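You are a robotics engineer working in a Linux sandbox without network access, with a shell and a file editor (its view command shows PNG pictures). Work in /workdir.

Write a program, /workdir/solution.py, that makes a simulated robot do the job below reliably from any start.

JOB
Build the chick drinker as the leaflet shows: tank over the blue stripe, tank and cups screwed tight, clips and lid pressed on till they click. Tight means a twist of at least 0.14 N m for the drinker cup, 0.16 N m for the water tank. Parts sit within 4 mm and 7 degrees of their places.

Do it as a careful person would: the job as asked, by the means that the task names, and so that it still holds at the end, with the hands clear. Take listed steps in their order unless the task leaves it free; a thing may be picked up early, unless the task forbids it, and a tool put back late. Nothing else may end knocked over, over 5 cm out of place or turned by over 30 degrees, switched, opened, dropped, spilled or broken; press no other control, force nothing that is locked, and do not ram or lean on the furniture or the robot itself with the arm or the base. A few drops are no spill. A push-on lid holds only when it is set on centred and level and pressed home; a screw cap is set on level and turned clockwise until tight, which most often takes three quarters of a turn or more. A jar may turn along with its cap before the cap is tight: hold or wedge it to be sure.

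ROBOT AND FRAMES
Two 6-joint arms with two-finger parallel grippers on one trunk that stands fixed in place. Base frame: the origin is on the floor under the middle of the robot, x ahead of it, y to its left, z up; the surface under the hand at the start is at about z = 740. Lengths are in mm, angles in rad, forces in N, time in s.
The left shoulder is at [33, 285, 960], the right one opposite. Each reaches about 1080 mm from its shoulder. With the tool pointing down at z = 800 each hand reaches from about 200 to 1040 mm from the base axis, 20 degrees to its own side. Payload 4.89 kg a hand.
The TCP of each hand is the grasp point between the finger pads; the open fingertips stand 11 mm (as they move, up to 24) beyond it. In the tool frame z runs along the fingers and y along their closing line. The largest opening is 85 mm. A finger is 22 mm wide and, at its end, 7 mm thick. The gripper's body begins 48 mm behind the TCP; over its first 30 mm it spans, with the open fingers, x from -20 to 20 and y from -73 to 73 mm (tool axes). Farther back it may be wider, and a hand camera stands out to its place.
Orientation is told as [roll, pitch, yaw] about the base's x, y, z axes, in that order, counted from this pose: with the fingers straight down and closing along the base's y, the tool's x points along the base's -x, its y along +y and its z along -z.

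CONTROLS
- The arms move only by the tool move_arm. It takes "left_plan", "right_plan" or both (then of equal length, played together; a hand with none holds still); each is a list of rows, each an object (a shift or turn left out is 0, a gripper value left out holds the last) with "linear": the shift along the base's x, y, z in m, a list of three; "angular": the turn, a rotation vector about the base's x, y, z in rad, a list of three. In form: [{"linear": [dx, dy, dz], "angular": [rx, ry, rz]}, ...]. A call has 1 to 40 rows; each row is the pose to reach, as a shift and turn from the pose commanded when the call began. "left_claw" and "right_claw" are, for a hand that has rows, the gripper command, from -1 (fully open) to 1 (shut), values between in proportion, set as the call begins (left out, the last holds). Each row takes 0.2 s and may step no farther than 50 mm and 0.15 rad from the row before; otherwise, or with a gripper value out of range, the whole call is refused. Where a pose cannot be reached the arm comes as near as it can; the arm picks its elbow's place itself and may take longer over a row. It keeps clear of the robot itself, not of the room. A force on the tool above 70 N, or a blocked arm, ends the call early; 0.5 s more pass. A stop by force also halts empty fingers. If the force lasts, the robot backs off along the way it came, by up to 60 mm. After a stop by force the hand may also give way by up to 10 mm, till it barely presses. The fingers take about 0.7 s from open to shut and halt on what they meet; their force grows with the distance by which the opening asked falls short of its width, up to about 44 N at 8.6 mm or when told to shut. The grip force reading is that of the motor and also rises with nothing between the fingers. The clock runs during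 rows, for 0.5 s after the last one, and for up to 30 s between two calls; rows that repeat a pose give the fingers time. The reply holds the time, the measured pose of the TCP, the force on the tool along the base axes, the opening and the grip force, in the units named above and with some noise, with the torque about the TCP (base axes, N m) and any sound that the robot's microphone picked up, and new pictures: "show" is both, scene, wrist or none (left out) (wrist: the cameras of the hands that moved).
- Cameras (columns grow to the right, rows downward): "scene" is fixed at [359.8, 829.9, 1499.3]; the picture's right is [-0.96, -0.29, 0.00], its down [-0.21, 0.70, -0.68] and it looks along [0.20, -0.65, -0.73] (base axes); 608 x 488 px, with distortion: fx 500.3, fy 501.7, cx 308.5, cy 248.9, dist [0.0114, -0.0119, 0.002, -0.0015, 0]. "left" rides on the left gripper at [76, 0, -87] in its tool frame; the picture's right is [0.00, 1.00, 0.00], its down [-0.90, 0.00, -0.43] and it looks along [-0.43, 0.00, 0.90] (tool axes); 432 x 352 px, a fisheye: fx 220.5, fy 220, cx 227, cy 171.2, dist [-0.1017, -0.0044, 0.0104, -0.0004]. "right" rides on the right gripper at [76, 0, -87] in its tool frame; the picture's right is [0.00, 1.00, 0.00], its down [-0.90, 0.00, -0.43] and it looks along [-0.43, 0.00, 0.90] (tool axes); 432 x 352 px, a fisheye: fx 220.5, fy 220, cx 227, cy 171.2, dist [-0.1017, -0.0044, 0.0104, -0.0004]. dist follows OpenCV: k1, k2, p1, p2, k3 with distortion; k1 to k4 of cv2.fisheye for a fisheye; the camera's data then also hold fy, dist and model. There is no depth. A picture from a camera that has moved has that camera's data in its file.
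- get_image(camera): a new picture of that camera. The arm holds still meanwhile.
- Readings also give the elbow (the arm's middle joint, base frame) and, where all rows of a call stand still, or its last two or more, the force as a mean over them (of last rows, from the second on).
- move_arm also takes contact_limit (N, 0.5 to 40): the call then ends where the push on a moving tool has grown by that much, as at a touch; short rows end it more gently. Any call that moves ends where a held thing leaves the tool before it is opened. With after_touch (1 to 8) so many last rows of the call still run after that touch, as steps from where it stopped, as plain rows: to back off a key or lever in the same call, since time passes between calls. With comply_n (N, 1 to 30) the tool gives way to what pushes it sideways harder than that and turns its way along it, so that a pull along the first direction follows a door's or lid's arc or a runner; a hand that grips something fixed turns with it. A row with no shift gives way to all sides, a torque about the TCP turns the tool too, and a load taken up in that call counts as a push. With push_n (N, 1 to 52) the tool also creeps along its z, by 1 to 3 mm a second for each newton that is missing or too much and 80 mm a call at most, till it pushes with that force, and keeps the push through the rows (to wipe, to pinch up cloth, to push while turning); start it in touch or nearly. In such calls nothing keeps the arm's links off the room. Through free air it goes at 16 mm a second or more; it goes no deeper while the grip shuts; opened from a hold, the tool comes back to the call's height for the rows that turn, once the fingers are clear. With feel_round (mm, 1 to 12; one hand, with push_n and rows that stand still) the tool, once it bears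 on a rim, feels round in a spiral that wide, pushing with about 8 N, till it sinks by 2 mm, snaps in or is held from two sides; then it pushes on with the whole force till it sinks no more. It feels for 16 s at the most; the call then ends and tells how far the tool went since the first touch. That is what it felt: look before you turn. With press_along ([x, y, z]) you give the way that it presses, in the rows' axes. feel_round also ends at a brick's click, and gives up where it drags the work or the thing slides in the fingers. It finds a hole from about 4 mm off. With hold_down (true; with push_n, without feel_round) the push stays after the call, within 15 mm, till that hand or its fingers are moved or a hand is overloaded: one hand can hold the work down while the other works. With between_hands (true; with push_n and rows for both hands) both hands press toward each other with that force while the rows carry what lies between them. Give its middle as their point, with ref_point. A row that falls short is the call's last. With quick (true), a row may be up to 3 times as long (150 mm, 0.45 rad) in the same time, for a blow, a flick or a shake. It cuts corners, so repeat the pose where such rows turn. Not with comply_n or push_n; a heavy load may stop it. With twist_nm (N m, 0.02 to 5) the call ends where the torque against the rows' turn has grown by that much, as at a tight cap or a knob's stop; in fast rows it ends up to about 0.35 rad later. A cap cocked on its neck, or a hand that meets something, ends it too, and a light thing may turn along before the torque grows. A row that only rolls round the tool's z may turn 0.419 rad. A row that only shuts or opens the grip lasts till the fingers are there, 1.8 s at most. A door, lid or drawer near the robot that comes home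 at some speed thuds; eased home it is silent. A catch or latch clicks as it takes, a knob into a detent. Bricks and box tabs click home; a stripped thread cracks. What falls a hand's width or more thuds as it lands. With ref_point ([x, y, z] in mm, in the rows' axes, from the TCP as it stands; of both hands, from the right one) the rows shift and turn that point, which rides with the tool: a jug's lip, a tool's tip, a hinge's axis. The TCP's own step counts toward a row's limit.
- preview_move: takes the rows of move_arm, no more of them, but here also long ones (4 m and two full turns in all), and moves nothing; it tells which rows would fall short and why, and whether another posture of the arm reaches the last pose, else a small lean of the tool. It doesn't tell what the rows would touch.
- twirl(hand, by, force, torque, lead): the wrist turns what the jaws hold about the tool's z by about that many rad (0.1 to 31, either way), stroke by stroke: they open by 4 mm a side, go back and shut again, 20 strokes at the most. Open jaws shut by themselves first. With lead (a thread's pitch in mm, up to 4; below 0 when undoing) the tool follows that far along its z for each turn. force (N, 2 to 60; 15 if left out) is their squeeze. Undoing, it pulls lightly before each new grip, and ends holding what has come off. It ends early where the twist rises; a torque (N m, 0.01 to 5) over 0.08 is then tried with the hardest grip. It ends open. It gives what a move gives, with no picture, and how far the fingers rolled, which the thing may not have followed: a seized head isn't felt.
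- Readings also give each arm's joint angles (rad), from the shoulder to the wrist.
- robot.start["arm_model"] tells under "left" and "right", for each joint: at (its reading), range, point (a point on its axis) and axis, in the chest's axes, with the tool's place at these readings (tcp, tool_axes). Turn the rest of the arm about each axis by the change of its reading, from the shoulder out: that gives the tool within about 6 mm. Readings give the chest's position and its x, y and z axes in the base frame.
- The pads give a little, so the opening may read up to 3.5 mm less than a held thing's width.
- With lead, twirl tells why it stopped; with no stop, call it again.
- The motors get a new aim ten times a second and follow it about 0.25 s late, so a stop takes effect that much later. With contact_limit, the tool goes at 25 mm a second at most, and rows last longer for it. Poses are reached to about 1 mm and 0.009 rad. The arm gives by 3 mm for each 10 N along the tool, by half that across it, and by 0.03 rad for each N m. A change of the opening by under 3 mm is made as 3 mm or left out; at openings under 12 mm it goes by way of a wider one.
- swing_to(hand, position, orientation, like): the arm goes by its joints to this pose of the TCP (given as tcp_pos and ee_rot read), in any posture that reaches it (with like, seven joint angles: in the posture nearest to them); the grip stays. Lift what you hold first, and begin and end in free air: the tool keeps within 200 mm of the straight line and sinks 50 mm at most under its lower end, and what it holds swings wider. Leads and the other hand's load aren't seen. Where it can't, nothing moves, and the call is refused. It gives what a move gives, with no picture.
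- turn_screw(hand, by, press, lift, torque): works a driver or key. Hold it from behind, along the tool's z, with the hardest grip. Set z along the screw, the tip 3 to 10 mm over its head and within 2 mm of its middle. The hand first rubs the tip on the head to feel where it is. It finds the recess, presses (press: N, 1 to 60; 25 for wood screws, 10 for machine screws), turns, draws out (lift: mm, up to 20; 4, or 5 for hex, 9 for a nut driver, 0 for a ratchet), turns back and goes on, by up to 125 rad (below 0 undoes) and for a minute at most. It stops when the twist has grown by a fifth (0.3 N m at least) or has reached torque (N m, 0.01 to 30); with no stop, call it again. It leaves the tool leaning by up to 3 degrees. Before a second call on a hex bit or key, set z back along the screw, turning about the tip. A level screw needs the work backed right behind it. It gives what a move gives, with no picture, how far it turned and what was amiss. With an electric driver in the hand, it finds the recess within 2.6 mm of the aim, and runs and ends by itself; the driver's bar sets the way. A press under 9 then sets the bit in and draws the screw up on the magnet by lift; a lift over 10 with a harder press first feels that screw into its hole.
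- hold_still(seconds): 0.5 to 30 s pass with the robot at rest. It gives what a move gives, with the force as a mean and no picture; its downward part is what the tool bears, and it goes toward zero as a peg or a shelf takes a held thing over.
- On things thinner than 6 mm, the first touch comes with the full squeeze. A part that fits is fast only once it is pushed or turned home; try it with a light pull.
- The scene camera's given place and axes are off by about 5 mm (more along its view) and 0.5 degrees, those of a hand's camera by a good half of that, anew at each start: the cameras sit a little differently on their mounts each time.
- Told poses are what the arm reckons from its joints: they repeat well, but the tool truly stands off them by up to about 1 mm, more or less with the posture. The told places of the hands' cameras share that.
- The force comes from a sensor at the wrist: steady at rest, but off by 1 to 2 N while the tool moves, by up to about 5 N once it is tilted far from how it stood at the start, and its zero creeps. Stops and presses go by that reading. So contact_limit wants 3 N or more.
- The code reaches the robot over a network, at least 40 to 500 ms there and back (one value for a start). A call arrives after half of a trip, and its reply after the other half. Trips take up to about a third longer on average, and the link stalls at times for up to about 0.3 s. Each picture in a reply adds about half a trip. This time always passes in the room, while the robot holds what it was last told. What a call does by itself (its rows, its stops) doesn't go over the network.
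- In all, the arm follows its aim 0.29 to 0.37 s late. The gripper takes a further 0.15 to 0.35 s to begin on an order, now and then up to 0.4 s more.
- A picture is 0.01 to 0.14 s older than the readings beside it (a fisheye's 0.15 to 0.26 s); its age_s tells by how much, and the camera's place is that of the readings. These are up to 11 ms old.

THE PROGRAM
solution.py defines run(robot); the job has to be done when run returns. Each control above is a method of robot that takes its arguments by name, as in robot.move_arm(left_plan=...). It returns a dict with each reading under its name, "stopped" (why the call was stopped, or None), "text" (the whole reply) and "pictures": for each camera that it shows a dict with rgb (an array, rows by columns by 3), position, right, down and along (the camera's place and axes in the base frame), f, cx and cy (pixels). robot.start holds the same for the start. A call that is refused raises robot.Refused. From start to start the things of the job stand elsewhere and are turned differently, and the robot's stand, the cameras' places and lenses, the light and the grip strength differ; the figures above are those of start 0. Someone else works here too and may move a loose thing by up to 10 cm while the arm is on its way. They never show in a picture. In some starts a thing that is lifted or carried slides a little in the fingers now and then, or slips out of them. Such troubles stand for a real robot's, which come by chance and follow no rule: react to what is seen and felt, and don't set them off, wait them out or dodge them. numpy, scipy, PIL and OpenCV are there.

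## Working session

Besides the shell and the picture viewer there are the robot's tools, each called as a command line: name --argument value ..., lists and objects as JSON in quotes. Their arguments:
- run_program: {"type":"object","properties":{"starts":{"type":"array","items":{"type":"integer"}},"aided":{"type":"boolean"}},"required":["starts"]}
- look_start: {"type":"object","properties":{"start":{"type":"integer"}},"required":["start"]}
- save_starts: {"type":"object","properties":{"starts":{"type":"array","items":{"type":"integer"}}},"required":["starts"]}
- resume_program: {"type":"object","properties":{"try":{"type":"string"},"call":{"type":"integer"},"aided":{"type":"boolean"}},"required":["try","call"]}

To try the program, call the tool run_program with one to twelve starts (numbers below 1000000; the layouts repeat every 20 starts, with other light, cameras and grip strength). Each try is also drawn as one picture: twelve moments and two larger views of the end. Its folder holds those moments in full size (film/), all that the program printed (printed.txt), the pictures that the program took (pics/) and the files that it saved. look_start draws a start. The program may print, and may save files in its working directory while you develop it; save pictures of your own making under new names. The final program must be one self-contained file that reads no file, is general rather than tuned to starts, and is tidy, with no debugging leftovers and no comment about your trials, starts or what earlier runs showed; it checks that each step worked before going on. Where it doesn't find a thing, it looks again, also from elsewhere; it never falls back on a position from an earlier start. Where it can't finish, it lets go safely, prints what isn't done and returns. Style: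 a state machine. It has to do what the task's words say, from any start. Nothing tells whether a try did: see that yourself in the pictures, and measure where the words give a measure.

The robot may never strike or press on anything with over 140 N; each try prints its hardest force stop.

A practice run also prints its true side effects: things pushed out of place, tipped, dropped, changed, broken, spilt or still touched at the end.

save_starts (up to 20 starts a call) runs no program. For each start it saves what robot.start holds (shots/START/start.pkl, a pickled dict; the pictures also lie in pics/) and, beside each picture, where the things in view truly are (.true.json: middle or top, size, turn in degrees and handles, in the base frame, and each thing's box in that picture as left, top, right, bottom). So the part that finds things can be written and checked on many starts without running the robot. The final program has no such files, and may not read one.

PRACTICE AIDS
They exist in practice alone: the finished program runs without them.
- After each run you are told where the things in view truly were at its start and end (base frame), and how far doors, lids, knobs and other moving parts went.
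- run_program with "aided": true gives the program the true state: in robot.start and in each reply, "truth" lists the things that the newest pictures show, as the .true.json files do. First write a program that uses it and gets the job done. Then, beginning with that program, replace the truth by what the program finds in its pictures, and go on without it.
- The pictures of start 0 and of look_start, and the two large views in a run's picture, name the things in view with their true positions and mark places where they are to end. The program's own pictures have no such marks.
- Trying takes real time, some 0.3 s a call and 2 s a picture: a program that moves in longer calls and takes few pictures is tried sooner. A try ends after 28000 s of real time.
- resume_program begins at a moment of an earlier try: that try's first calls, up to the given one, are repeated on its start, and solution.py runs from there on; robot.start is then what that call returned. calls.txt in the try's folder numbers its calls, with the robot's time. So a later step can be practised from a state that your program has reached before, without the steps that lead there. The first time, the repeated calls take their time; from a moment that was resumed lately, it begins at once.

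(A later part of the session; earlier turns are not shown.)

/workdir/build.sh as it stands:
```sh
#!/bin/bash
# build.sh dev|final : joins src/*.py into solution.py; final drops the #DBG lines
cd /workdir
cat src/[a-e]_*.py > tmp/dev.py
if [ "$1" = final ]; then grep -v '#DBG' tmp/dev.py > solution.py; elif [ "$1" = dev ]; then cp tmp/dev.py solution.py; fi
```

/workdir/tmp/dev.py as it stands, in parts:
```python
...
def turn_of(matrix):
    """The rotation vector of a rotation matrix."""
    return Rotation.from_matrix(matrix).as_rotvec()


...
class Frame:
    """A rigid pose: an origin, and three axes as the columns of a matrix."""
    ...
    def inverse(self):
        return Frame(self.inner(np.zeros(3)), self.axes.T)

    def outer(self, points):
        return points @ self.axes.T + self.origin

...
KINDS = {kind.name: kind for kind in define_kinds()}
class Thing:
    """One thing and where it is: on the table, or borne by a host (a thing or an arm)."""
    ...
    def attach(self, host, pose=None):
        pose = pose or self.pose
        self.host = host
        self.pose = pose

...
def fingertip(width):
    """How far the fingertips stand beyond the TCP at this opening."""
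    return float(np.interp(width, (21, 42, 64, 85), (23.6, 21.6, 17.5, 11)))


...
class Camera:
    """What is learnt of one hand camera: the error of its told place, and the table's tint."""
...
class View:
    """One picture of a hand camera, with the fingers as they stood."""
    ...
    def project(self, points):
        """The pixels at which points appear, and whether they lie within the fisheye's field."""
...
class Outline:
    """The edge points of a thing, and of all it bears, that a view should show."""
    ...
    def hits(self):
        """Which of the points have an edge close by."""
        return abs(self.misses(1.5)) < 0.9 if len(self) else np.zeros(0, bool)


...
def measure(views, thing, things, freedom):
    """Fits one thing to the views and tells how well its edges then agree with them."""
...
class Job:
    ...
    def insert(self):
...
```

```bash
cd /workdir && cat src/c_arm.py
```

```text
# ------------------------------------------------------------------------------------ the arms

class Trouble(Exception):
    """A step did not go as it should."""


class Arm:
    """One arm with its gripper and camera. Every move is reckoned from the measured pose."""
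    OPEN = 85.3
    REACH = 811  # from the shoulder to the first wrist joint, a little short of stretched out

    def __init__(self, robot, side, sounds):
        self.robot, self.side, self.sounds = robot, side, sounds
        self.sign = 1 if side == 'left' else -1
        self.shoulder = np.add(robot.start['chest position'], (60, 420 * self.sign, 0))
        self.camera = Camera()
        self.load = None
        self.read(robot.start)

    def read(self, reply):
        axes = Rotation.from_euler('xyz', reply[f'{self.side}_ee_rot']).as_matrix() @ TOOL_DOWN
        self.pose = Frame(reply[f'{self.side}_tcp_pos'], axes)
        self.width = reply[f'{self.side}_gripper_width']
        self.force = np.array(reply[f'{self.side}_wrist_force'])

    def call(self, control, **arguments):
        try:
            reply = getattr(self.robot, control)(**arguments)
        except self.robot.Refused as refusal:
            raise Trouble(f'{control} was refused: {refusal}') from refusal
        self.read(reply)
        for heard in re.findall(r'^heard: (.*)$', reply['text'], re.MULTILINE):
            self.sounds += re.findall(r'snap|click|pop|thud|crack', heard)
        extra = [l[:90] for l in reply['text'].split('\n') if not l.startswith(('left_', 'right_', 'chest', 'clock', 'left joints', 'right joints', 'stopped in row', 'stops so far', 'truth'))]  #DBG
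        Arm.calls = getattr(Arm, 'calls', 0) + 1  #DBG
        log('    #%d %.0fs %s' % (Arm.calls, reply['clock'], self.side[0]), self.pose, 'w%.1f' % self.width, 'F', self.force, 'T', np.array(reply[self.side + '_wrist_torque']), {k: v for k, v in arguments.items() if 'plan' not in k and 'claw' not in k and k != 'hand'} or '', (reply['stopped'] or '')[:75], *extra)  #DBG
        return reply

    def heading(self, tool):
        """The direction in which the arm points when the tool has this pose."""
        x, y, _ = tool.outer(-242.2 * UP) - self.shoulder
        return np.arctan2(y, x) + self.sign * np.arcsin(min(1.0, 134 / np.hypot(x, y)))

    def roll(self, tool):
        """The last joint's angle, near enough."""
        return wrapped(tool.yaw - self.heading(tool))

    def limb(self, tool):
        """How much reach is to spare at this pose, and balls that cover wrist and forearm."""
        ahead, aside, _ = Frame.upright(0, 0, 0, self.heading(tool)).axes.T
        axis = np.cross(tool.axes[:, 2], aside)
        wrist = tool.outer(-242.2 * UP) - 100 * axis / norm(axis)
        end = wrist + 127 * self.sign * aside
        out, up = (end - self.shoulder) @ ahead, (end - self.shoulder) @ UP
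        length = np.hypot(out, up)
        cosine = (length ** 2 + 425 ** 2 - 392 ** 2) / (2 * 425 * length)
        rise = np.arctan2(up, out) + np.arccos(np.clip(cosine, -1, 1))
        elbow = self.shoulder + 425 * (np.cos(rise) * ahead + np.sin(rise) * UP)
        balls = np.c_[[wrist, (wrist + end) / 2, *np.linspace(end, elbow, 7)], [62, 48, 62] + [52] * 6]
        return min(self.REACH - length, out - 150, 200 * (2.95 - abs(self.roll(tool)))), balls

    def sweep(self, start, goal, step):
        """Poses from start to goal, that keep the last joint within its range."""
        ends = []
        for tool in (start, goal):
            yaw = self.heading(tool) + self.roll(tool)
            lean = turn_of(tool_pose(0, 0, 0, yaw).axes.T @ tool.axes)
            ends.append(np.array([*tool.origin, yaw, *lean]))
        change = ends[1] - ends[0]
        count = int(max(norm(change[:3]) / step, norm(change[3:]) / 0.135)) + 1
        return [tool_pose(*state[:4]) * Frame(axes=turned(state[4:]))
                for state in np.linspace(*ends, count + 1)[1:]]

    def play(self, start, poses, width=None, **options):
        rows = [{'linear': list((pose.origin - start.origin) / 1000),
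                 'angular': list(turn_of(pose.axes @ start.axes.T))} for pose in poses]
        if width is not None:
            options[f'{self.side}_claw'] = float(np.clip(1 - 2 * width / self.OPEN, -1, 1))
        return self.call('move_arm', **{f'{self.side}_plan': rows}, **options)

    def move(self, goal, step=45, rest=0, width=None):
        """Goes to the goal through free air."""
        start, poses = self.pose, self.sweep(self.pose, goal, step)
        parts = -(-len(poses) // 21)
        for part in np.array_split(np.array(poses), parts):
            resting = [goal] * rest * (part[-1] is poses[-1])
            reply = self.play(start, [*part, *resting], width)
            start = part[-1]
            self.check_load()
            if reply['stopped']:
                raise Trouble(f'the {self.side} arm was stopped: {reply["stopped"]}')
        if norm(self.pose.origin - goal.origin) > 20:
            raise Trouble(f'the {self.side} arm fell short')

    def settle(self, goal, width=None):
        """Goes to the goal and takes out what error is left."""
        self.move(goal, 25, 1, width)
        if norm(self.pose.origin - goal.origin) > 0.3:
            self.move(goal, 25, 1)

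    def feel(self, shift, limit, step=2.5):
        """Shifts the tool slowly till it meets this force; tells whether it did."""
        count = min(38, int(norm(shift) / step) + 1)
        poses = [self.pose.shifted(shift * share) for share in np.linspace(0, 1, count + 1)[1:]]
        touched = self.play(self.pose, poses, contact_limit=limit)['stopped']
        self.check_load()
        return bool(touched)

    def nudge(self, shift):
        """Shifts the tool's aim a little, whatever it presses on."""
        self.play(self.pose, [self.pose.shifted(shift)] * 2)

    def set_jaws(self, width):
        self.play(self.pose, [self.pose], width)

    def check_load(self):
        if self.load and self.width < self.load_width - 6:
            raise Trouble(f'the {self.load.kind.name} has left the fingers')

    def look(self):
        reply = self.robot.get_image(camera=self.side)
        view = View(self.camera, reply['pictures'][self.side], self.pose, self.width)
        Arm.calls = getattr(Arm, 'calls', 0) + 1; Arm.truth = reply.get('truth') or []  #DBG
        log('    #%d picture' % Arm.calls)  #DBG
        return view


# ------------------------------------------------------------------------------------ planning

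@dataclass(eq=False)
class Seat:
    """Where a part belongs on its host, and how it is brought home.

    It slides home over the last depth mm, and first comes to rest proud mm short of its place.
    """
    part: str
    host: object  # the stand, or the seat of the part that bears this one
    offset: Frame
    depth: float
    proud: float = 0.0
    snap: float = 0.0  # the greatest force with which it may be pressed till it clicks
    pitch: float = 0.0  # that of its thread
    way: tuple = (0, 0, -1)
    thing: Thing = None
    tries: int = 0

    @property
    def bearer(self):
        return self.host.thing if isinstance(self.host, Seat) else self.host

    @property
    def pose(self):
        return self.host.pose * self.offset if not self.bearer else self.bearer.pose * self.offset


def leaflet_steps(stand):
    """The seats in the order of the leaflet."""
    at = Frame.upright
    pipe = Seat('pipe', stand, at(0, 0, 56), 22)
    clips = [Seat('clip', stand, at(x, 0, 64), 15, 1.1, snap=38) for x in SADDLES]
    plugs = [Seat('plug', pipe, at(x, 0, -1, yaw), 16, way=(-1, 0, 0))
             for x, yaw in ((162, 0), (-162, HALF))]
    cups = [Seat('cup', pipe, at(x, 0, 22), 7, 4.4, pitch=1.5) for x in BRASS_STUDS[::-1]]
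    floats = [Seat('float', cup, at(0, 0, 16), 22) for cup in cups]
    tank = Seat('tank', pipe, at(BLUE_STUD, 0, 22), 9, 5, pitch=1.5)
    strainer = Seat('strainer', tank, at(0, 0, 116), 24)
    lid = Seat('lid', strainer, at(0, 0, 33), 8, 1, snap=26)
    return [pipe, *clips, *plugs, *cups, *floats, tank, strainer, lid]


@dataclass
class Pick:
    """A way to take a thing: by which arm and grip, at which pose of the tool."""
    score: float
    arm: Arm
    thing: Thing
    grip: Grip
    tool: Frame
    hold: Frame  # the thing's pose in the tool frame
    lookout: Frame
    spot: Frame = None  # where to set it down, if it cannot go straight to its seat


@dataclass
class Landing:
    """A way to put a held thing down: its turn at the place, and where to look from before."""
    score: float
    turn: Frame
    lookout: Frame


def best_of(options):
    return max(options, key=lambda option: option.score, default=None)


class Planner:
    """Chooses grasps, places and routes that are within reach and clear of the things."""
    SPREAD = 14  # how much wider than a part the jaws stand when they take or leave it
    RISE = 68  # how far over a part the hand looks at it
    LEANS = (0.0, 0.12, 0.25, 0.38, 0.5, 0.62, 0.74)

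    def __init__(self, world, arms):
        self.world, self.arms = world, arms

    def clearance(self, arm, tools, width, skip=(), load=None, extra=()):
        """The least gap between arm and things over these poses; -inf if one is out of reach."""
        limbs = [arm.limb(tool) for tool in tools]
        if min(spare for spare, _ in limbs) < 0:
            return -np.inf
        hand = np.vstack([finger_balls(round(width)), BODY_BALLS])
        if load:
            kind, hold = load
            hand = np.vstack([hand, np.c_[hold.outer(kind.hull), np.zeros(len(kind.hull))]])
        balls = np.vstack([np.c_[tool.outer(hand[:, :3]), hand[:, 3]] for tool in tools]
                          + [balls for _, balls in limbs])
        gaps = [(balls[:, 2] - balls[:, 3])[balls[:, 3] > 8].min() - TABLE]
        gaps += [(thing.distance(balls[:, :3]) - balls[:, 3]).min()
                 for thing in (*self.world.things, *extra)
                 if thing not in skip and not isinstance(thing.host, Arm)]
        return min(gaps)

    @staticmethod
    def effort(arm, tool):
        """What counts against a pose: a long turn to it, and an arm or wrist near its limit."""
        return (3 * abs(arm.roll(tool) - arm.roll(arm.pose)) + 8 * max(0, abs(arm.roll(tool)) - 2)
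                + 0.15 * max(0, 40 - arm.limb(tool)[0]))

    @staticmethod
    def holds(kind, grip, lean):
        """The poses that a part can have in the tool frame, by this grip and size of lean."""
        pads = np.array([grip.along, 0, grip.tips + 7 * np.cos(lean) + 11 * np.sin(lean)])
        for turn, pitch in itertools.product((0, HALF) if kind.period else (0,), {lean, -lean}):
            axes = turned(UP * (grip.turn + turn)) @ turned([0, pitch, 0]) @ TOOL_DOWN
            yield Frame(pads - axes[:, 2] * (fingertip(grip.width) - 7), axes).inverse()

    def picks(self, arm, thing, grip, hold, least):
        """The ways to take the thing with this hold that leave at least this gap."""
        for turn in (0,) if thing.kind.period else thing.kind.turns:
            tool = thing.pose * Frame.upright(0, 0, 0, turn) * hold.inverse()
            path = [tool * Frame(-UP * back) for back in (0, 20, 45, self.RISE)]
            gap = self.clearance(arm, path, grip.width + self.SPREAD, [thing])
            if gap > least:
                score = min(gap, 22) - self.effort(arm, tool) - 30 * tool.tilt
                yield Pick(score, arm, thing, grip, tool, hold, path[-1])

    def landing(self, arm, thing, hold, width, seat):
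        """The best way to bring a part, so held, to its seat; None if there is none."""
        kind, options = thing.kind, []
        for angle in kind.turns:
            turn = Frame.upright(0, 0, 0, angle)
            place = seat.pose * turn
            tool = place * hold.inverse()
            entry = tool.shifted(-place.axes @ seat.way * (seat.depth + 5))
            gap = self.clearance(arm, [tool, entry], width + self.SPREAD, [thing, seat.bearer])
            for rise, ahead in itertools.product((62, 42), (40, 20, 0)) if gap > 2 else ():
                above = entry.shifted(UP * (tool.origin[2] + rise - entry.origin[2]))
                lookout = above.shifted(-ahead * tool.axes[:, 0] * (1, 1, 0))
                if self.clearance(arm, [above, lookout], width, [thing], (kind, hold)) > 8:
                    across = abs(tool.axes[:, 1] @ seat.pose.axes[:, 0]) * (not kind.period)
                    score = min(gap, 22) - self.effort(arm, tool) + (rise + ahead) / 5 + 6 * across
                    options.append(Landing(score, turn, lookout))
                    break
        return best_of(options)

    def deliveries(self, thing, seat):
        """Triples of arm, hold and landing by which the part can be brought to its seat.

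        A threaded part must be held upright; others lean far only where nothing else reaches.
        """
        grip, found = thing.kind.grips[0], []
        for lean in self.LEANS[:1] if seat.pitch else self.LEANS[:5]:
            if not found or lean < 0.2:
                found += [(arm, hold, landing)
                          for arm in self.arms for hold in self.holds(thing.kind, grip, lean)
                          if (landing := self.landing(arm, thing, hold, grip.width, seat))]
        return found

    def direct(self, thing, deliveries, least=4):
        """The best pick from which the same arm can bring the thing to its seat."""
        options = []
        for arm, hold, landing in sorted(deliveries, key=lambda delivery: delivery[1].tilt):
            if options and hold.tilt > options[0].hold.tilt + 0.01:
                break
            for pick in self.picks(arm, thing, thing.kind.grips[0], hold, least):
                pick.score += landing.score / 2
                options.append(pick)
        return best_of(options)

    def relay(self, thing, deliveries):
        """The best pick of any sort, with a spot from which the thing can go on to its seat."""
        options = []
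        for lean in self.LEANS if deliveries else ():
            options += [pick for arm in self.arms for grip in thing.kind.grips
                        for hold in self.holds(thing.kind, grip, lean)
                        for pick in self.picks(arm, thing, grip, hold, 1)]
            if options and best_of(options).score > 10 - 30 * lean:
                break
        for arm in self.arms if options else ():
            options = [pick for pick in options if pick.arm is not arm
                       or pick is best_of([pick for pick in options if pick.arm is arm])]
        for pick in sorted(options, key=lambda pick: -pick.score):
            pick.spot = self.spot(pick.arm, thing, pick.hold, pick.grip.width, deliveries)
            if pick.spot:
                return pick
        return None

    def spot(self, arm, thing, hold, width, deliveries):
        """A free place on the table for the held thing, from which it can go on to its seat."""
        kind, state = thing.kind, (thing.host, thing.offset)
        grid = itertools.product(range(380, 900, 30), range(-360, 620, 30), [TABLE])
        places = np.array(list(grid))
        others = [other for other in self.world.things if other is not thing]
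        gaps = np.min([other.distance(places + 10 * UP) for other in others], 0)
        places = places[gaps > 40 + min(kind.radius, 30) + 0.45 * kind.bounds.high[2]]
        upright = [delivery for delivery in deliveries if delivery[1].tilt < 0.01] or deliveries
        takers = {arm} if not upright else {taker for taker, _, _ in upright}
        reach = [np.min([norm((places - each.shoulder)[:, :2], axis=1) for each in arms], 0)
                 for arms in ([arm], takers)]
        cost = norm(places - thing.pose.origin, axis=1) + 4 * np.maximum(np.max(reach, 0) - 780, 0)
        for place in places[np.argsort(cost)[:150]]:
            if not self.world.is_bare(place, kind.radius + 30):
                continue
            poses = [Frame.upright(*place, yaw) for yaw in np.arange(0, FULL, FULL / 12)]
            for pose in sorted(poses, key=lambda pose: self.effort(arm, pose * hold.inverse())):
                path = [(pose * hold.inverse()).shifted(UP * rise) for rise in (0, 30, self.RISE)]
                if self.clearance(arm, path, width + self.SPREAD, [thing], (kind, hold)) < 20:
                    continue
                thing.host, thing.offset = None, pose
                onward = not upright or self.direct(thing, upright, 15)
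                thing.host, thing.offset = state
                if onward:
                    return pose
                if not kind.period:
                    break
        return None

    def route(self, arm, goal, width):
        """Poses by which the arm gets to the goal: up, across and down, as low as is clear."""
        load = arm.load and (arm.load.kind, arm.load.offset)
        ends = [self.clearance(arm, [tool], width, load=load) for tool in (arm.pose, goal)]
        least = min([30] + [gap - 3 for gap in ends if np.isfinite(gap)])
        # The tank is the one loose thing that is tall enough to be moved into the way.
        leeway = Kind('leeway', 0, ROUND, (Drum(115, (0, 130)),), ())
        extra = [Thing(leeway, tank.pose) for tank in self.world.all('tank') if not tank.host]
        routes = []
        for height in np.arange(max(arm.pose.origin[2], goal.origin[2]), 1260, 30):
            corners = [self.raised(arm, tool, height) for tool in (arm.pose, goal)]
            cruise = arm.sweep(*corners, 30)
            climbs = [*arm.sweep(arm.pose, corners[0], 30), *arm.sweep(corners[1], goal, 30)[:-1]]
            gap = min(self.clearance(arm, climbs, width, load=load),
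                      self.clearance(arm, cruise, width, load=load, extra=extra))
            routes.append((min(gap, least), corners))
            if gap >= least:
                break
        gap, corners = max(routes, key=first)
        if gap < min(least, 5):
            raise Trouble(f'the {arm.side} arm has no clear way')
        return [corner for corner, end in zip(corners, (arm.pose, goal))
                if norm(corner.origin - end.origin) > 3] + [goal]

    @staticmethod
    def raised(arm, tool, height):
        """The tool at this height, drawn in as far as its reach needs."""
        tool = tool.shifted(UP * (height - tool.origin[2]))
        inward = (arm.shoulder - tool.origin) * (1, 1, 0)
        for _ in range(40):
            if arm.limb(tool)[0] >= 1 or norm(inward) < 600:
                break
            tool = tool.shifted(8 * inward / norm(inward))
        return tool
```

```bash
cd /workdir && cat src/d_job.py; cat tmp/log.sh; ls runs tmp
```

```text
# --------------------------------------------------------------------------- the state machine

class State(enum.Enum):
    SURVEY = enum.auto()  # look over the table and find the things
    CALIBRATE = enum.auto()  # learn how the hand cameras sit
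    PLAN = enum.auto()  # choose the next seat, part, arm and grasp
    SEARCH = enum.auto()  # look again, from elsewhere, for what is missing
    APPROACH = enum.auto()  # measure the part from close by
    GRASP = enum.auto()
    SET_DOWN = enum.auto()  # put the part on the table, to be taken anew
    ALIGN = enum.auto()  # carry the part over its seat and measure both
    INSERT = enum.auto()
    PRESS = enum.auto()  # till it clicks
    SCREW = enum.auto()  # till it is tight
    RELEASE = enum.auto()  # let go, and see that the part sits in its place
    RECOVER = enum.auto()  # get clear after a trouble
    FINISH = enum.auto()  # draw the hands back and report
    DONE = enum.auto()


class Job:
    """The state machine: each state is the method of its name, which returns the next state."""
    TIGHT = 0.28  # N m
    MOST_TRIES = 8  # for one seat
    MOST_SEARCHES = 4  # in a row
    MOST_TROUBLES = 25

    def __init__(self, robot):
        self.sounds = []
        self.arms = [Arm(robot, side, self.sounds) for side in ('right', 'left')]
        self.world = World()
        self.planner = Planner(self.world, self.arms)
        self.seats = []
        self.arm = self.seat = self.pick = self.landing = None
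        self.views = []
        self.measured = None  # the part that was measured from where the arm now stands
        self.searches = self.troubles = self.approaches = self.insertions = 0
        self.calibrated = False

    def run(self):
        state = State.SURVEY
        while state is not State.DONE:
            try:
                log(state.name, self.seat and self.seat.part)  #DBG
                state = getattr(self, state.name.lower())()
            except Trouble as trouble:
                log('TROUBLE', trouble)  #DBG
                print(f'{state.name.lower()}: {trouble}')
                self.troubles += 1
                state = State.RECOVER if self.troubles < self.MOST_TROUBLES else State.FINISH

    # Moves that several states share.

    def parking(self, arm):
        return tool_pose(440, 580 * arm.sign, TABLE + 320, 0)

    def travel(self, arm, goal, width=None):
        """Takes an arm to the goal by a clear route, after parking the other one."""
        for other in self.arms:
            if other is not arm and norm(other.pose.origin - self.parking(other).origin) > 30:
                self.follow_route(other, self.parking(other))
        self.arm = arm
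        self.follow_route(arm, goal, width)

    def follow_route(self, arm, goal, width=None):
        self.measured = None
        for pose in self.planner.route(arm, goal, max(arm.width, width or 0)):
            arm.move(pose, rest=2 * (pose is goal), width=width)

    def look_from(self, arm, goal, width=None):
        self.travel(arm, goal, width)
        return arm.look()

    def let_go(self, arm, host):
        """Leaves the load on the host (None: the table) and draws the hand up off it."""
        thing, arm.load = arm.load, None
        thing.attach(host)
        arm.set_jaws(min(arm.load_width + Planner.SPREAD, Arm.OPEN))
        arm.move(arm.pose * Frame(-UP * Planner.RISE), 25, 2)

    def overview(self, variant):
        """Views of the whole table; each variant takes them from somewhat different poses."""
        views = []
        shift, turn = 45 * np.sin(2.4 * variant), 0.6 * np.sin(1.7 * variant)
        for arm in self.arms:
            for x, y, yaw, lean in ((520, 420, 0, 0), (730, 400, 0, 0.3), (760, 330, 1.9, 0),
                                    (730, 100, -0.3, 0.3), (520, 70, 0, 0)):
                pose = tool_pose(x - abs(shift), 70 + arm.sign * (y + shift), TABLE + 325,
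                                 arm.sign * yaw + turn) * Frame(axes=turned([0, -lean, 0]))
                pose = self.planner.raised(arm, pose, TABLE + 325)
                views.append(self.look_from(arm, pose, Arm.OPEN))
        return views

    # The states.

    def survey(self):
        for arm in self.arms:
            arm.move(self.planner.raised(arm, arm.pose, TABLE + 325))
        self.views = self.overview(0)
        top = TopView(self.views, World.AREA)
        landmarks = [Thing(KINDS[name], pose) for name in ('cup', 'float', 'strainer', 'lid')
                     for pose in itertools.islice(top.find(KINDS[name]), KINDS[name].count)]
        adjust(self.views, landmarks, landmarks, SLIDING, [arm.camera for arm in self.arms], (6, 4, 3, 2))
        self.world.discover(self.views)
        log('  found', self.world.things, 'missing', [k.name for k in self.world.missing()])  #DBG
        return State.PLAN

    def calibrate(self):
        """Looks at one part from three sides with each hand, and fits the cameras to all views."""
        world, close = self.world, []
        for arm in self.arms[::-1]:
            parts = [thing for thing in world.things if thing.kind.name in ('cup', 'float', 'lid', 'stand')]
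            for part in sorted(parts, key=lambda part: norm(part.middle - (600, 200 * arm.sign, TABLE))):
                x, y, _ = part.middle
                heading = arm.heading(tool_pose(x, y, TABLE, 0))
                poses = [tool_pose(x, y, TABLE + part.kind.bounds.high[2] + 65, heading + roll)
                         * Frame((-ahead, 0, 0)) for roll, ahead in ((2.1, 0), (0, 20), (-2.1, 0))]
                if self.planner.clearance(arm, poses, Arm.OPEN) > 25:
                    close += [self.look_from(arm, pose, Arm.OPEN) for pose in poses]
                    break
        for view in close:
            world.review(view)
        parts = [thing for thing in world.things if thing.kind.name != 'leaflet']
        adjust(self.views + close, parts, world.things, SLIDING, [arm.camera for arm in self.arms],
               (4, 3, 2, 1.5, 1.5))
        log('  cameras', [(a.camera.error.origin, 100 * turn_of(a.camera.error.axes)) for a in self.arms])  #DBG
        pickle.dump([(v.camera is self.arms[0].camera, v.lens, v.tool.origin, v.tool.axes, v.width) for v in self.views + close], open('views.pkl', 'wb'))  #DBG
        self.calibrated = True
        return State.PLAN

    def plan(self):
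        world = self.world
        missing = [kind.name for kind in world.missing()]
        if missing and self.searches < self.MOST_SEARCHES:
            return State.SEARCH
        if 'stand' in missing:
            return State.FINISH
        if not self.calibrated:
            return State.CALIBRATE
        self.seats = self.seats or leaflet_steps(world.all('stand')[0])
        self.seat = next((seat for seat in self.seats if not seat.thing), None)
        if not self.seat or self.seat.tries >= self.MOST_TRIES:
            return State.FINISH
        self.pick = self.early_fetch() or self.choose_pick(self.seat) or self.clear_way()
        if not self.pick:
            print(f'plan: found no way to take a {self.seat.part} to its place')
            return State.FINISH
        pick = self.pick
        log('  pick', pick.arm.side, pick.thing, pick.grip, pick.tool, 'score %.1f' % pick.score, 'spot', pick.spot)  #DBG
        if self.measured is pick.thing and self.arm is pick.arm:
            way = pick.arm.pose.inverse() * pick.lookout
            if norm(way.origin) < 12 and norm(turn_of(way.axes)) < 0.3:
                return State.GRASP
        return State.APPROACH

    def choose_pick(self, seat):
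        """A pick for this seat: straight there if possible, else by way of the table."""
        planner, parts = self.planner, self.world.loose(seat.part)
        if self.measured in parts and self.approaches > 1:
            parts = [self.measured]
        parts.sort(key=lambda part: (part is not self.measured, norm(part.middle - seat.pose.origin)))
        deliveries = planner.deliveries(parts[0], seat) if parts else []
        picks = (way(part, deliveries) for way in (planner.direct, planner.relay) for part in parts)
        return next(filter(None, picks), None)

    def relay_later_part(self, part):
        seat = next(seat for seat in self.seats if not seat.thing and seat.part == part.kind.name)
        return self.planner.relay(part, self.planner.deliveries(part, seat))

    def clear_way(self):
        """A pick that takes away a later part which bars the present step."""
        things = self.world.things
        places = np.array([self.seat.pose.origin, *(part.middle for part in self.world.loose(self.seat.part))])
        for part in sorted(self.world.loose(), key=lambda part: part.distance(places).min()):
            if part.kind.name != self.seat.part and part.distance(places).min() < 170:
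                things.remove(part)
                barred = self.choose_pick(self.seat)
                things.append(part)
                if barred and (pick := self.relay_later_part(part)):
                    return pick
        return None

    def early_fetch(self):
        """Before the tank goes on, a pick that brings up a later part which it would bar."""
        if self.seat.part != 'tank':
            return None
        things, pick = self.world.things, None
        for seat in self.seats[self.seats.index(self.seat) + 1:]:
            for part in self.world.loose(seat.part):
                deliveries = self.planner.deliveries(part, seat)
                things.append(Thing(KINDS['tank'], self.seat.pose))
                if not pick and not self.planner.direct(part, deliveries):
                    pick = self.planner.relay(part, deliveries)
                things.pop()
        return pick

    def search(self):
        world, place = self.world, self.world.last_seen
        if place is not None and not self.searches:
            arm = min(self.arms, key=lambda arm: norm(arm.shoulder - place))
            pose = tool_pose(*place, np.arctan2(*(place - arm.shoulder)[1::-1]))
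            views = [self.look_from(arm, self.planner.raised(
                arm, pose * Frame.upright(0, 0, 0, turn), TABLE + 300), Arm.OPEN) for turn in (0, 1.6)]
            world.discover(views, window_round(place, 300))
        else:
            views = self.overview(self.searches + 1)
            for view in views:
                world.review(view)
            world.discover(views)
        self.searches = self.searches + 1 if world.missing() else 0
        log('  missing', [k.name for k in world.missing()])  #DBG
        return State.PLAN

    def approach(self):
        pick = self.pick
        self.approaches += 1
        if self.approaches % 5 == 0:
            self.seat.tries += 1
        view = self.look_from(pick.arm, pick.lookout, pick.grip.width + Planner.SPREAD)
        if self.world.locate([view], pick.thing):
            self.measured = pick.thing
            self.world.review(view)
        else:
            self.world.forget(pick.thing)
        snapshot(self, view, 'pick', pick.thing)  #DBG
        return State.PLAN

    def grasp(self):
        pick, arm = self.pick, self.arm
        self.approaches = self.insertions = 0
        self.seat.tries += 1
        self.measured = None
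        arm.settle(pick.tool * Frame(-UP * 42), pick.grip.width + Planner.SPREAD)
        arm.feel(pick.tool.origin - arm.pose.origin, 8, 5)
        if norm(pick.tool.origin - arm.pose.origin) > 4:
            raise Trouble(f'the fingers met something on the way to the {pick.thing.kind.name}')
        arm.set_jaws(0)
        if abs(arm.width - pick.grip.width) > 4:
            arm.set_jaws(pick.grip.width + Planner.SPREAD)
            raise Trouble(f'the jaws did not shut on the {pick.thing.kind.name}')
        seen = arm.pose.inner(pick.thing.pose.origin)
        pick.thing.host, pick.thing.offset = arm, Frame(seen * (1, 0, 1) + pick.hold.origin * (0, 1, 0), pick.hold.axes)
        arm.load, arm.load_width = pick.thing, arm.width
        arm.move(pick.lookout, 20)
        return State.SET_DOWN if pick.spot else State.ALIGN

    def set_down(self):
        arm, thing = self.arm, self.arm.load
        spot, self.pick.spot = self.pick.spot, None
        spot = spot or self.planner.spot(arm, thing, thing.offset, arm.width, [])
        if not spot:
            return State.FINISH
        view = self.look_from(arm, (spot * thing.offset.inverse()).shifted(UP * 60))
        self.measure_load(view)
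        self.world.review(view)
        snapshot(self, view, 'down', thing)  #DBG
        tool = spot * thing.offset.inverse()
        arm.move(tool.shifted(UP * 14), 20)
        arm.feel(tool.origin - UP * 12 - arm.pose.origin, 4)
        if abs(thing.pose.origin[2] - TABLE) > 9:
            raise Trouble(f'the {thing.kind.name} did not come to rest on the table')
        self.let_go(arm, None)
        thing.pose = Frame.upright(*thing.pose.origin[:2], TABLE, thing.pose.yaw)
        return State.PLAN

    def measure_load(self, view):
        """Follows a held part that has slid in the fingers."""
        thing = self.arm.load
        before = thing.offset
        agreement = measure([view], thing, self.world.things, HELD)
        change = before.inverse() * thing.offset
        log('  held %.2f' % agreement, change.origin, turn_of(change.axes), len(Outline(view, thing, self.world.things)))  #DBG
        if agreement < 0.4 or norm(change.origin) < 1.5 and norm(turn_of(change.axes)) < 0.03 or 1:
            thing.offset = before

    def align(self):
        arm, seat, world = self.arm, self.seat, self.world
        thing, stand = arm.load, world.all('stand')[0]
        self.landing = self.planner.landing(arm, thing, thing.offset, arm.width, seat)
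        if not self.landing or self.insertions >= 3:
            return State.SET_DOWN
        view = self.look_from(arm, self.landing.lookout)
        self.measure_load(view)
        before = seat.pose
        agreement = measure([view], stand, world.things, SLIDING * (1, 1, 1, 1, 1, 0.2))
        log('  stand %.2f' % agreement, stand.pose, seat.pose.origin - before.origin)  #DBG
        if agreement < 0.45 and not world.locate([view], stand):
            snapshot(self, view, 'seat', stand)  #DBG
            raise Trouble('the stand is not where it was')
        if norm(seat.pose.origin - before.origin) > 15:
            return State.ALIGN
        if seat.bearer is not stand:
            adjust([view], [seat.bearer], world.things, SEATED * 0.3, reaches=(1.5, 1.5))
        log('  seat', seat.pose, seat.pose.origin - before.origin)  #DBG
        snapshot(self, view, 'seat', stand)  #DBG
        return State.INSERT

    def insert(self):
        arm, seat, thing = self.arm, self.seat, self.arm.load
        self.insertions += 1
        place = seat.pose * self.landing.turn
        tool, way = place * thing.offset.inverse(), place.axes @ seat.way
        entry = tool.shifted(-way * (seat.depth + 5))
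        arm.move(entry.shifted(UP * (arm.pose.origin[2] - entry.origin[2])), 25)
        arm.settle(entry)

        def short():
            return (tool.origin - arm.pose.origin) @ way - seat.proud

        for limit in (4, 8):
            arm.feel(way * (short() + 1.5), limit, 2)
            log('  short %.1f' % short(), 'aside', tool.inner(arm.pose.origin))  #DBG
            if short() < 1.3:
                return State.PRESS if seat.snap else State.SCREW if seat.pitch else State.RELEASE
        arm.move(entry, 10)
        arm.move(entry.shifted(UP * (self.landing.lookout.origin[2] - entry.origin[2])), 25)
        return State.ALIGN

    def press(self):
        arm, heard = self.arm, len(self.sounds)
        for _ in range(14):
            arm.nudge(-UP * 1.5)
            if {'snap', 'click'} & set(self.sounds[heard:]):
                return State.RELEASE
            if arm.force[2] > self.seat.snap:
                break
        arm.move(arm.pose.shifted(UP * 60), 10)
        return State.ALIGN

    def screw(self):
        arm, seat, rolled = self.arm, self.seat, 0.0
        for _ in range(3):
            reply = arm.call('twirl', hand=arm.side, by=22, force=20, torque=self.TIGHT, lead=seat.pitch)
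            rolled += float(re.search(r'fingers rolled: (-?[\d.]+)', reply['text'])[1])
            if reply['stopped']:
                break
        log('  rolled', rolled)  #DBG
        if 'torque' in (reply['stopped'] or '') and rolled > 12:
            return State.RELEASE
        raise Trouble(f'the {seat.part} did not screw tight')

    def release(self):
        arm, seat, thing = self.arm, self.seat, self.arm.load
        self.let_go(arm, seat.bearer)
        thing.pose = seat.pose * self.landing.turn
        view = arm.look()
        before = thing.pose
        agreement = measure([view], thing, self.world.things, SEATED)
        log('  seated %.2f' % agreement, 'colour %.2f' % presence([view], thing, self.world.things), before.inner(thing.pose.origin))  #DBG
        snapshot(self, view, 'done', thing)  #DBG
        thing.pose = before
        seat.thing = thing
        self.searches = 0
        return State.PLAN

    def recover(self):
        return State.FINISH

    def finish(self):
        for arm in self.arms:
            if not arm.load:
                self.follow_route(arm, self.parking(arm))
        left = [seat.part for seat in self.seats if not seat.thing]
        print(f'Not done: {", ".join(left) or "everything"}.' if left or not self.seats else 'The drinker is built.')
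        return State.DONE


def run(robot):
    Job(robot).run()


def snapshot(job, view, tag, thing):  #DBG
    things = [(t.kind.name, t.pose.origin, t.pose.axes, job.world.things.index(t.host) if t.host in job.world.things else -1 - isinstance(t.host, Arm)) for t in job.world.things]  #DBG
    pickle.dump(dict(pic=view.lens, tool=(view.tool.origin, view.tool.axes), width=view.width, error=(view.camera.error.origin, view.camera.error.axes), tints=view.camera.tints, things=things, truth=Arm.truth, index=job.world.things.index(thing) if thing in job.world.things else None), open('s%03d_%s_%s.pkl' % (Arm.calls, tag, job.pick.thing.kind.name), 'wb'))  #DBG
    for t in {thing, job.pick.thing}:  #DBG
        g = [g for g in Arm.truth if g['name'].split()[-1] == t.kind.name]  #DBG
        if g:  #DBG
            g = min(g, key=lambda g: norm(t.middle - g['centre']))  #DBG
            log('  truth', t, 'off', t.pose.outer((t.kind.bounds.low + t.kind.bounds.high) / 2) - g['centre'], 'yaw', g['yaw'], 'tilt', g['tilt'])  #DBG
#!/bin/bash
cat $(ls -d /workdir/runs/* | tail -1)/log.txt
runs:
002_start1
003_start0
004_start0
005_start0
006_start0
007_start0
008_start0
009_start0
010_start0
011_start0
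012_start21
012_start22
012_start23
012_start25
012_start26
012_start30
013_start21
013_start23
013_start25
013_start30
014_start12
014_start15
014_start18
014_start2
014_start4
014_start7
015_start0

tmp:
c.png
c1.png
c2.png
c3.png
cam.py
col.py
collect.py
crop.py
dev.py
g1.py
g2.py
g3.py
geo.py
l0.png
l1.png
l2.png
lay.py
leaf.py
lib0.py
lib1.py
log.sh
log.txt
m0.png
m12.png
m18.png
m6.png
o1
o2
par1.pkl
survey.py
t_col.py
t_det.py
t_det2.py
t_grip.py
t_lay.py
t_p2.py
t_plan.py
```

```bash
cd /workdir && ls runs/015_start0 runs/015_start0/pics | head -80; tmp/log.sh | grep -v -E "^      rate" | sed -n 40,150p | cut -c1-220
```

```text
runs/015_start0:
calls.txt
film
film.png
log.txt
pics
printed.txt
s052_pick_pipe.pkl
s060_seat_pipe.pkl
s069_seat_pipe.pkl
s078_seat_pipe.pkl
s088_down_pipe.pkl
s094_pick_pipe.pkl
s102_seat_pipe.pkl
s111_seat_pipe.pkl
s120_seat_pipe.pkl
s130_down_pipe.pkl
s137_pick_pipe.pkl
s145_seat_pipe.pkl
s154_seat_pipe.pkl
s163_seat_pipe.pkl
s173_down_pipe.pkl
s180_pick_pipe.pkl
s188_seat_pipe.pkl
s197_seat_pipe.pkl
s206_seat_pipe.pkl
s215_down_pipe.pkl
s221_pick_pipe.pkl
s229_seat_pipe.pkl
s238_seat_pipe.pkl
s246_seat_pipe.pkl
s256_down_pipe.pkl
s263_pick_pipe.pkl
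s271_seat_pipe.pkl
s280_seat_pipe.pkl
s289_seat_pipe.pkl
s299_down_pipe.pkl
s305_pick_pipe.pkl
solution.py
views.pkl

runs/015_start0/pics:
000_left.json
000_left.png
000_right.json
000_right.png
000_scene.json
000_scene.png
007_right.json
007_right.png
009_right.json
009_right.png
012_right.json
012_right.png
014_right.json
014_right.png
017_right.json
017_right.png
023_left.json
023_left.png
026_left.json
026_left.png
028_left.json
028_left.png
031_left.json
031_left.png
033_left.json
033_left.png
037_left.json
037_left.png
040_left.json
040_left.png
042_left.json
042_left.png
049_right.json
049_right.png
054_right.json
054_right.png
059_right.json
059_right.png
    #36 83s l <440.0 579.8 1060.1 y-0.000 t0.002> w85.3 F [-0.3 -0.5 -0.2] T [ 0.07 -0.06 -0.01]  
    #37 87s r <710.5 -172.6 1060.6 y2.269 t0.002> w85.3 F [-0.1 -0.3 -0.1] T [ 0.04 -0.03 -0.01]  
    #38 89s r <710.3 -173.1 842.4 y2.267 t0.002> w85.3 F [-0.4 -0.1 -0.1] T [ 0.01 -0.07  0.01]  
    #39 picture
    #40 91s r <710.3 -173.3 933.6 y2.267 t0.003> w85.3 F [ 0.3 -0.1 -0.7] T [-0.01  0.04  0.  ]  
    #41 95s r <730.4 -169.5 932.1 y0.175 t0.004> w85.3 F [-0.6 -0.3 -0.4] T [ 0.04 -0.11 -0.01]  
    #42 96s r <729.9 -170.0 843.2 y0.169 t0.005> w85.3 F [0.  0.2 0.4] T [-0.02 -0.01  0.  ]  
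    #43 picture
    #44 98s r <730.2 -169.9 933.6 y0.169 t0.005> w85.3 F [ 0.8  0.4 -0.3] T [-0.06  0.11 -0.02]  
    #45 102s r <710.0 -173.2 933.2 y-1.935 t0.002> w85.3 F [-0.6 -0.9  0.2] T [ 0.14 -0.07  0.  ]  
    #46 104s r <710.6 -173.0 843.5 y-1.934 t0.002> w85.3 F [0.2 0.2 0. ] T [-0.05  0.04  0.01]  
    #47 picture
  cameras [(array([-2.99,  0.21, -1.79]), array([-0.28,  0.31,  0.15])), (array([-2.13, -2.84, -4.17]), array([-0.34, -0.04, -0.6 ]))]
PLAN None
  pick left pipe<603.0 117.3 740.0 y-1.786 t0.000> Grip(width=22, tips=7, along=0.0, turn=0.0) <603.0 117.3 770.5 y-1.786 t0.000> score 39.9 spot None
APPROACH pipe
    #48 108s r <710.2 -173.2 1059.6 y-1.934 t0.002> w85.3 F [-0.1  0.3 -0.6] T [-0.07 -0.01  0.  ]  
    #49 112s r <440.4 -579.8 1060.0 y0.004 t0.006> w85.3 F [-0.2  0.3 -1.3] T [-0.05 -0.02 -0.02]  
    #50 116s l <603.1 116.9 1059.4 y-1.789 t0.009> w35.7 F [-0.7  0.5 -0.7] T [-0.09 -0.09  0.01]  
    #51 118s l <603.3 117.8 839.4 y-1.787 t0.009> w35.7 F [-0.4  0.4 -0.1] T [-0.05 -0.06  0.01]  
    #52 picture
  truth pipe<602.9 116.8 740.0 y-1.787 t0.000> off [-2.11 -1.15  0.  ] yaw -102.0 tilt 0
PLAN pipe
  pick left pipe<602.9 116.8 740.0 y-1.787 t0.000> Grip(width=22, tips=7, along=0.0, turn=0.0) <602.9 116.8 770.5 y-1.787 t0.000> score 43.1 spot None
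GRASP pipe
    #53 120s l <602.4 116.6 812.5 y-1.787 t0.004> w35.7 F [-0.2  0.1  0. ] T [-0.01 -0.01  0.01]  
    #54 121s l <603.5 116.7 812.6 y-1.787 t0.005> w35.7 F [-0.1 -0.1  0.1] T [ 0.   -0.02  0.  ]  
    #55 124s l <603.0 117.1 770.1 y-1.787 t0.005> w35.7 F [-0.2 -0.2 -0.1] T [ 0.03 -0.02  0.01] {'contact_limit': 8} 
    #56 125s l <603.0 117.0 770.2 y-1.787 t0.005> w22.0 F [-0.2 -0.6  0.3] T [ 0.24 -0.09  0.  ]  
    #57 126s l <602.3 117.4 838.0 y-1.787 t0.004> w22.0 F [-0.6  0.2 -1.7] T [-0.05 -0.08 -0.01]  
ALIGN pipe
    #58 128s l <602.5 117.2 888.2 y-1.787 t0.004> w22.0 F [-0.6  0.5 -2.2] T [-0.07 -0.09 -0.01]  
    #59 130s l <732.3 139.7 888.5 y-1.569 t0.006> w22.0 F [-0.6  0.1 -1.6] T [-0.04 -0.08 -0.01]  
    #60 picture
  held 0.62 [ 0.72 -0.69 -0.98] [ 0.   -0.03 -0.  ] 86
  stand 0.80 <733.2 179.2 740.0 y-1.569 t0.000> [ 0.12 -0.11  0.  ]
  seat <733.2 179.2 796.0 y-1.569 t0.000> [ 0.12 -0.11  0.  ]
  truth stand<733.2 179.2 740.0 y-1.569 t0.000> off [-1.84 -0.78  0.  ] yaw -90.0 tilt 0
  truth pipe<732.4 139.7 858.3 y-1.569 t0.006> off [-0.65 -1.34  0.3 ] yaw -90.0 tilt 1
INSERT pipe
    #61 131s l <734.2 179.0 888.5 y-1.569 t0.005> w22.0 F [-0.4 -0.2 -1.6] T [ 0.02 -0.08  0.01]  
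    #62 132s l <733.2 178.7 853.1 y-1.569 t0.008> w22.0 F [-0.7  0.  -1.4] T [-0.01 -0.1   0.02]  
    #63 133s l <733.1 180.0 853.5 y-1.569 t0.006> w22.0 F [-0.7  0.1 -1.4] T [-0.02 -0.09  0.01]  
    #64 135s l <733.1 179.8 848.3 y-1.569 t0.004> w22.0 F [ 0.2 -0.3 -0.4] T [ 0.13 -0.02 -0.02] {'contact_limit': 4} stopped in row 6 (left hand): the force on the tool changed by as much as w
  short 22.1 aside [  0.47  -0.06 -22.1 ]
    #65 137s l <733.2 179.8 848.3 y-1.569 t0.004> w22.0 F [-0.5  0.2  0.5] T [ 0.19 -0.06 -0.01] {'contact_limit': 8} stopped in row 4 (left hand): the force on the tool changed by as much as w
  short 22.1 aside [  0.47   0.04 -22.1 ]
    #66 138s l <733.6 178.9 852.8 y-1.569 t0.006> w22.0 F [-0.2  0.1 -1.9] T [ 0.   -0.02  0.  ]  
    #67 139s l <732.4 179.6 888.4 y-1.569 t0.005> w22.0 F [-0.4  0.2 -2.3] T [-0.03 -0.07 -0.01]  
ALIGN pipe
    #68 140s l <733.5 139.2 887.7 y-1.567 t0.005> w22.0 F [-0.7  0.2 -1.7] T [-0.03 -0.09  0.  ]  
    #69 picture
  held 0.53 [ 0.47 -0.86 -1.17] [ 0.   -0.04 -0.  ] 85
  stand 0.81 <732.9 179.5 740.0 y-1.570 t0.000> [-0.28  0.31  0.  ]
  seat <732.9 179.5 796.0 y-1.570 t0.000> [-0.28  0.31  0.  ]
  truth stand<732.9 179.5 740.0 y-1.570 t0.000> off [-2.12 -0.48  0.  ] yaw -90.0 tilt 0
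  truth pipe<733.6 139.2 857.5 y-1.567 t0.005> off [-0.47 -1.84 -0.5 ] yaw -90.0 tilt 1
INSERT pipe
    #70 141s l <732.6 180.1 888.5 y-1.567 t0.006> w22.0 F [-0.1 -0.1 -1.7] T [ 0.01 -0.03  0.01]  
    #71 143s l <732.9 179.4 852.8 y-1.567 t0.008> w22.0 F [-0.1  0.  -1.4] T [ 0.01 -0.01  0.  ]  
    #72 144s l <733.2 179.5 853.5 y-1.576 t0.007> w22.0 F [-0.5 -0.4 -1.6] T [ 0.05 -0.07  0.  ]  
    #73 146s l <732.9 179.5 848.1 y-1.576 t0.006> w22.0 F [ 0.5 -0.1 -0.4] T [0.03 0.02 0.  ] {'contact_limit': 4} stopped in row 6 (left hand): the force on the tool changed by as much as w
  short 21.9 aside [ -0.13   0.02 -21.9 ]
    #74 147s l <732.9 179.6 848.1 y-1.576 t0.004> w22.0 F [0.2 0.6 0.4] T [-0.16  0.06  0.01] {'contact_limit': 8} stopped in row 4 (left hand): the force on the tool changed by as much as w
  short 21.9 aside [ -0.03   0.02 -21.9 ]
    #75 148s l <732.7 179.5 852.7 y-1.567 t0.004> w22.0 F [-0.2  0.  -2.1] T [-0.03 -0.02 -0.01]  
    #76 149s l <732.7 179.7 888.5 y-1.568 t0.004> w22.0 F [-0.6  0.  -2.2] T [ 0.02 -0.06  0.  ]  
ALIGN pipe
    #77 151s l <733.4 139.5 888.3 y-1.575 t0.000> w22.0 F [-0.1  0.2 -1.9] T [-0.03  0.    0.01]  
    #78 picture
  held 0.58 [ 0.79 -0.79 -1.32] [ 0.   -0.03 -0.  ] 85
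  stand 0.77 <733.1 179.3 740.0 y-1.570 t0.000> [ 0.2  -0.18  0.  ]
  seat <733.1 179.3 796.0 y-1.570 t0.000> [ 0.2  -0.18  0.  ]
  truth stand<733.1 179.3 740.0 y-1.570 t0.000> off [-1.93 -0.66  0.  ] yaw -90.0 tilt 0
  truth pipe<733.4 139.4 858.1 y-1.575 t0.000> off [-0.6  -1.61  0.1 ] yaw -90.0 tilt 0
INSERT pipe
    #79 152s l <733.1 179.5 888.5 y-1.565 t0.005> w22.0 F [-0.3 -0.1 -1.6] T [ 0.01 -0.05  0.01]  
    #80 154s l <732.8 179.0 853.1 y-1.574 t0.004> w22.0 F [-0.5 -0.1 -1.3] T [ 0.   -0.07  0.01]  
    #81 155s l <732.9 179.0 853.3 y-1.574 t0.004> w22.0 F [-0.6 -0.1 -1.1] T [ 0.01 -0.08  0.01]  
    #82 156s l <733.7 179.9 848.5 y-1.574 t0.003> w22.0 F [-0.4  0.1  0.3] T [0.   0.   0.04] {'contact_limit': 4} stopped in row 5 (left hand): the force on the tool changed by as much as w
  short 22.3 aside [  0.45   0.63 -22.3 ]
    #83 158s l <734.0 179.8 848.3 y-1.576 t0.005> w22.0 F [-0.6  0.  -0.1] T [-0.13 -0.03  0.  ] {'contact_limit': 8} stopped in row 4 (left hand): the force on the tool changed by as much as w
  short 22.1 aside [  0.35   0.93 -22.1 ]
    #84 159s l <732.7 179.6 852.7 y-1.565 t0.004> w22.0 F [-0.3  0.2 -1.9] T [-0.01 -0.03 -0.02]  
    #85 160s l <732.8 179.7 887.8 y-1.565 t0.004> w22.0 F [-0.2 -0.1 -2.3] T [ 0.03 -0.01 -0.02]  
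ALIGN pipe
SET_DOWN pipe
    #86 162s l <530.1 269.8 887.7 y-2.103 t0.003> w22.0 F [ 0.3 -0.3 -1.5] T [ 0.05  0.04 -0.02]  
    #87 163s l <530.2 270.2 830.3 y-2.092 t0.004> w22.0 F [-0.2  0.5 -1.2] T [-0.08 -0.03  0.01]  
    #88 picture
  held 0.72 [ 0.23 -0.47  0.01] [ 0.   -0.01  0.  ] 89
  truth pipe<530.2 270.2 800.1 y-2.092 t0.004> off [-1.81 -0.87  0.1 ] yaw -120.0 tilt 1
    #89 165s l <530.5 270.2 784.7 y-2.091 t0.006> w22.0 F [-0.6  0.2 -0.8] T [-0.03 -0.08  0.02]  
    #90 167s l <530.1 270.3 770.7 y-2.092 t0.004> w22.0 F [-0.8  1.3  1.7] T [-0.44  0.23 -0.1 ] {'contact_limit': 4} stopped in row 8 (left hand): the force on the tool changed by as much as w
    #91 168s l <530.1 270.2 770.7 y-2.092 t0.004> w36.5 F [-0.4  0.1  0. ] T [-0.01 -0.06  0.01]  
    #92 170s l <529.9 270.5 838.7 y-2.092 t0.004> w36.5 F [-0.3  0.  -0.9] T [ 0.   -0.06 -0.01]  
PLAN pipe
  pick left pipe<530.1 270.1 740.0 y-2.092 t0.000> Grip(width=22, tips=7, along=0.0, turn=0.0) <530.1 270.1 770.5 y-2.092 t0.000> score 41.8 spot None
APPROACH pipe
    #93 172s l <529.9 270.3 838.7 y-2.093 t0.004> w36.5 F [-0.2 -0.1 -0.8] T [ 0.02 -0.03 -0.02]  
    #94 picture
  truth pipe<528.9 270.1 740.0 y-2.091 t0.000> off [-2.09 -0.87  0.  ] yaw -120.0 tilt 0
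PLAN pipe
  pick left pipe<528.9 270.1 740.0 y-2.091 t0.000> Grip(width=22, tips=7, along=0.0, turn=0.0) <528.9 270.1 770.5 y-2.091 t0.000> score 41.8 spot None
GRASP pipe
    #95 173s l <529.1 270.1 811.7 y-2.093 t0.004> w36.5 F [-0.4  0.3  0. ] T [-0.04 -0.06  0.02]  
    #96 175s l <529.1 269.7 813.1 y-2.093 t0.005> w36.5 F [-0.7  0.3  0.3] T [-0.05 -0.11  0.02]  
    #97 177s l <528.0 270.1 770.2 y-2.093 t0.006> w36.5 F [-0.3  0.2  0.3] T [-0.02 -0.05  0.02] {'contact_limit': 8} 
    #98 179s l <528.0 270.2 770.4 y-2.093 t0.005> w22.0 F [-0.9  0.3  1.4] T [ 0.33 -0.25  0.11]  
    #99 180s l <529.0 270.0 837.9 y-2.093 t0.005> w22.0 F [-0.4  0.1 -2.2] T [-0.01 -0.05 -0.01]  
ALIGN pipe
```

```bash
cd /workdir && ./build.sh && cat > tmp/snap.py <<'EOF'
import sys, pickle, os
os.chdir('/workdir/tmp'); sys.path.insert(0,'/workdir/tmp')
from dev import *
def load(path):
    d = pickle.load(open(path,'rb'))
    cam = Camera(); cam.error = Frame(*d['error']); cam.tints = list(d['tints'])
    view = View(cam, d['pic'], Frame(*d['tool']), d['width'])
    things = [Thing(KINDS[n], Frame(o,a)) for n,o,a,h in d['things']]
    held = None
    for t,(n,o,a,h) in zip(things,d['things']):
        if h>=0: t.attach(things[h])
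        if h==-2: held = t
    return view, things, held, d
def draw(view, roots, things, scale=3, crop=None, pts=None):
    img = cv2.resize(view.lens['rgb'], None, fx=scale, fy=scale, interpolation=cv2.INTER_CUBIC)
    for r in roots:
        o = Outline(view, r, things)
        if len(o):
            for p,h in zip(o.pixels, o.hits()):
                cv2.circle(img, tuple(np.round(((p+0.5)*scale-0.5)*16).astype(int)), 20, (0,255,0) if h else (255,0,0), -1, cv2.LINE_AA, 4)
    if pts is not None:
        for p in view.project(pts)[0]:
            cv2.circle(img, tuple(np.round(((p+0.5)*scale-0.5)*16).astype(int)), 20, (255,0,255), -1, cv2.LINE_AA, 4)
    if crop: img = img[crop[1]*scale:crop[3]*scale, crop[0]*scale:crop[2]*scale]
    return img
def save(name, img): cv2.imwrite('/workdir/tmp/'+name, img[...,::-1])
EOF
cat > tmp/t1.py <<'EOF'
from snap import *
import glob
for p in sorted(glob.glob('/workdir/runs/015_start0/s*_seat_pipe.pkl'))[:9]:
    view, things, held, d = load(p)
    before = held.pose
    a = measure([view], held, things, np.array([4,4,4,0.02,0.08,0.02]))
    ch = before.inverse()*held.pose
    print(p[-18:], '%.2f'%a, ch.origin, 100*turn_of(ch.axes))
view, things, held, d = load('/workdir/runs/015_start0/s060_seat_pipe.pkl')
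tip = fingertip(22)
pts = view.tool.outer(np.array([(11,s*y,z) for s in (-1,1) for y in (11,18) for z in np.arange(tip-36,tip+1,3)]+[(0,0,0)]))
save('c.png', draw(view, [held, things[0]], things, 4, (90,60,370,352), pts))
EOF
cd tmp && python t1.py
```

```text
s060_seat_pipe.pkl 0.74 [ 0.48 -1.14 -0.52] [-0.48 -2.63 -0.25]
s069_seat_pipe.pkl 0.67 [ 0.01 -1.59 -0.44] [-0.36 -2.22  0.03]
s078_seat_pipe.pkl 0.69 [ 0.52 -1.39 -0.9 ] [-0.39 -2.53 -0.02]
s102_seat_pipe.pkl 0.73 [-0.4  -1.33 -0.04] [-0.02 -1.27 -0.  ]
s111_seat_pipe.pkl 0.75 [-0.45 -1.49 -0.53] [-0.03 -1.    0.02]
s120_seat_pipe.pkl 0.72 [-0.73 -1.57 -2.09] [-0.69 -3.23 -0.05]
s145_seat_pipe.pkl 0.74 [-0.99 -1.28  0.2 ] [-0.44 -1.49  0.05]
s154_seat_pipe.pkl 0.69 [-0.65 -1.77 -1.65] [-0.82 -4.15 -0.29]
s163_seat_pipe.pkl 0.67 [-0.37 -1.89 -1.65] [-0.56 -3.9  -0.33]
```

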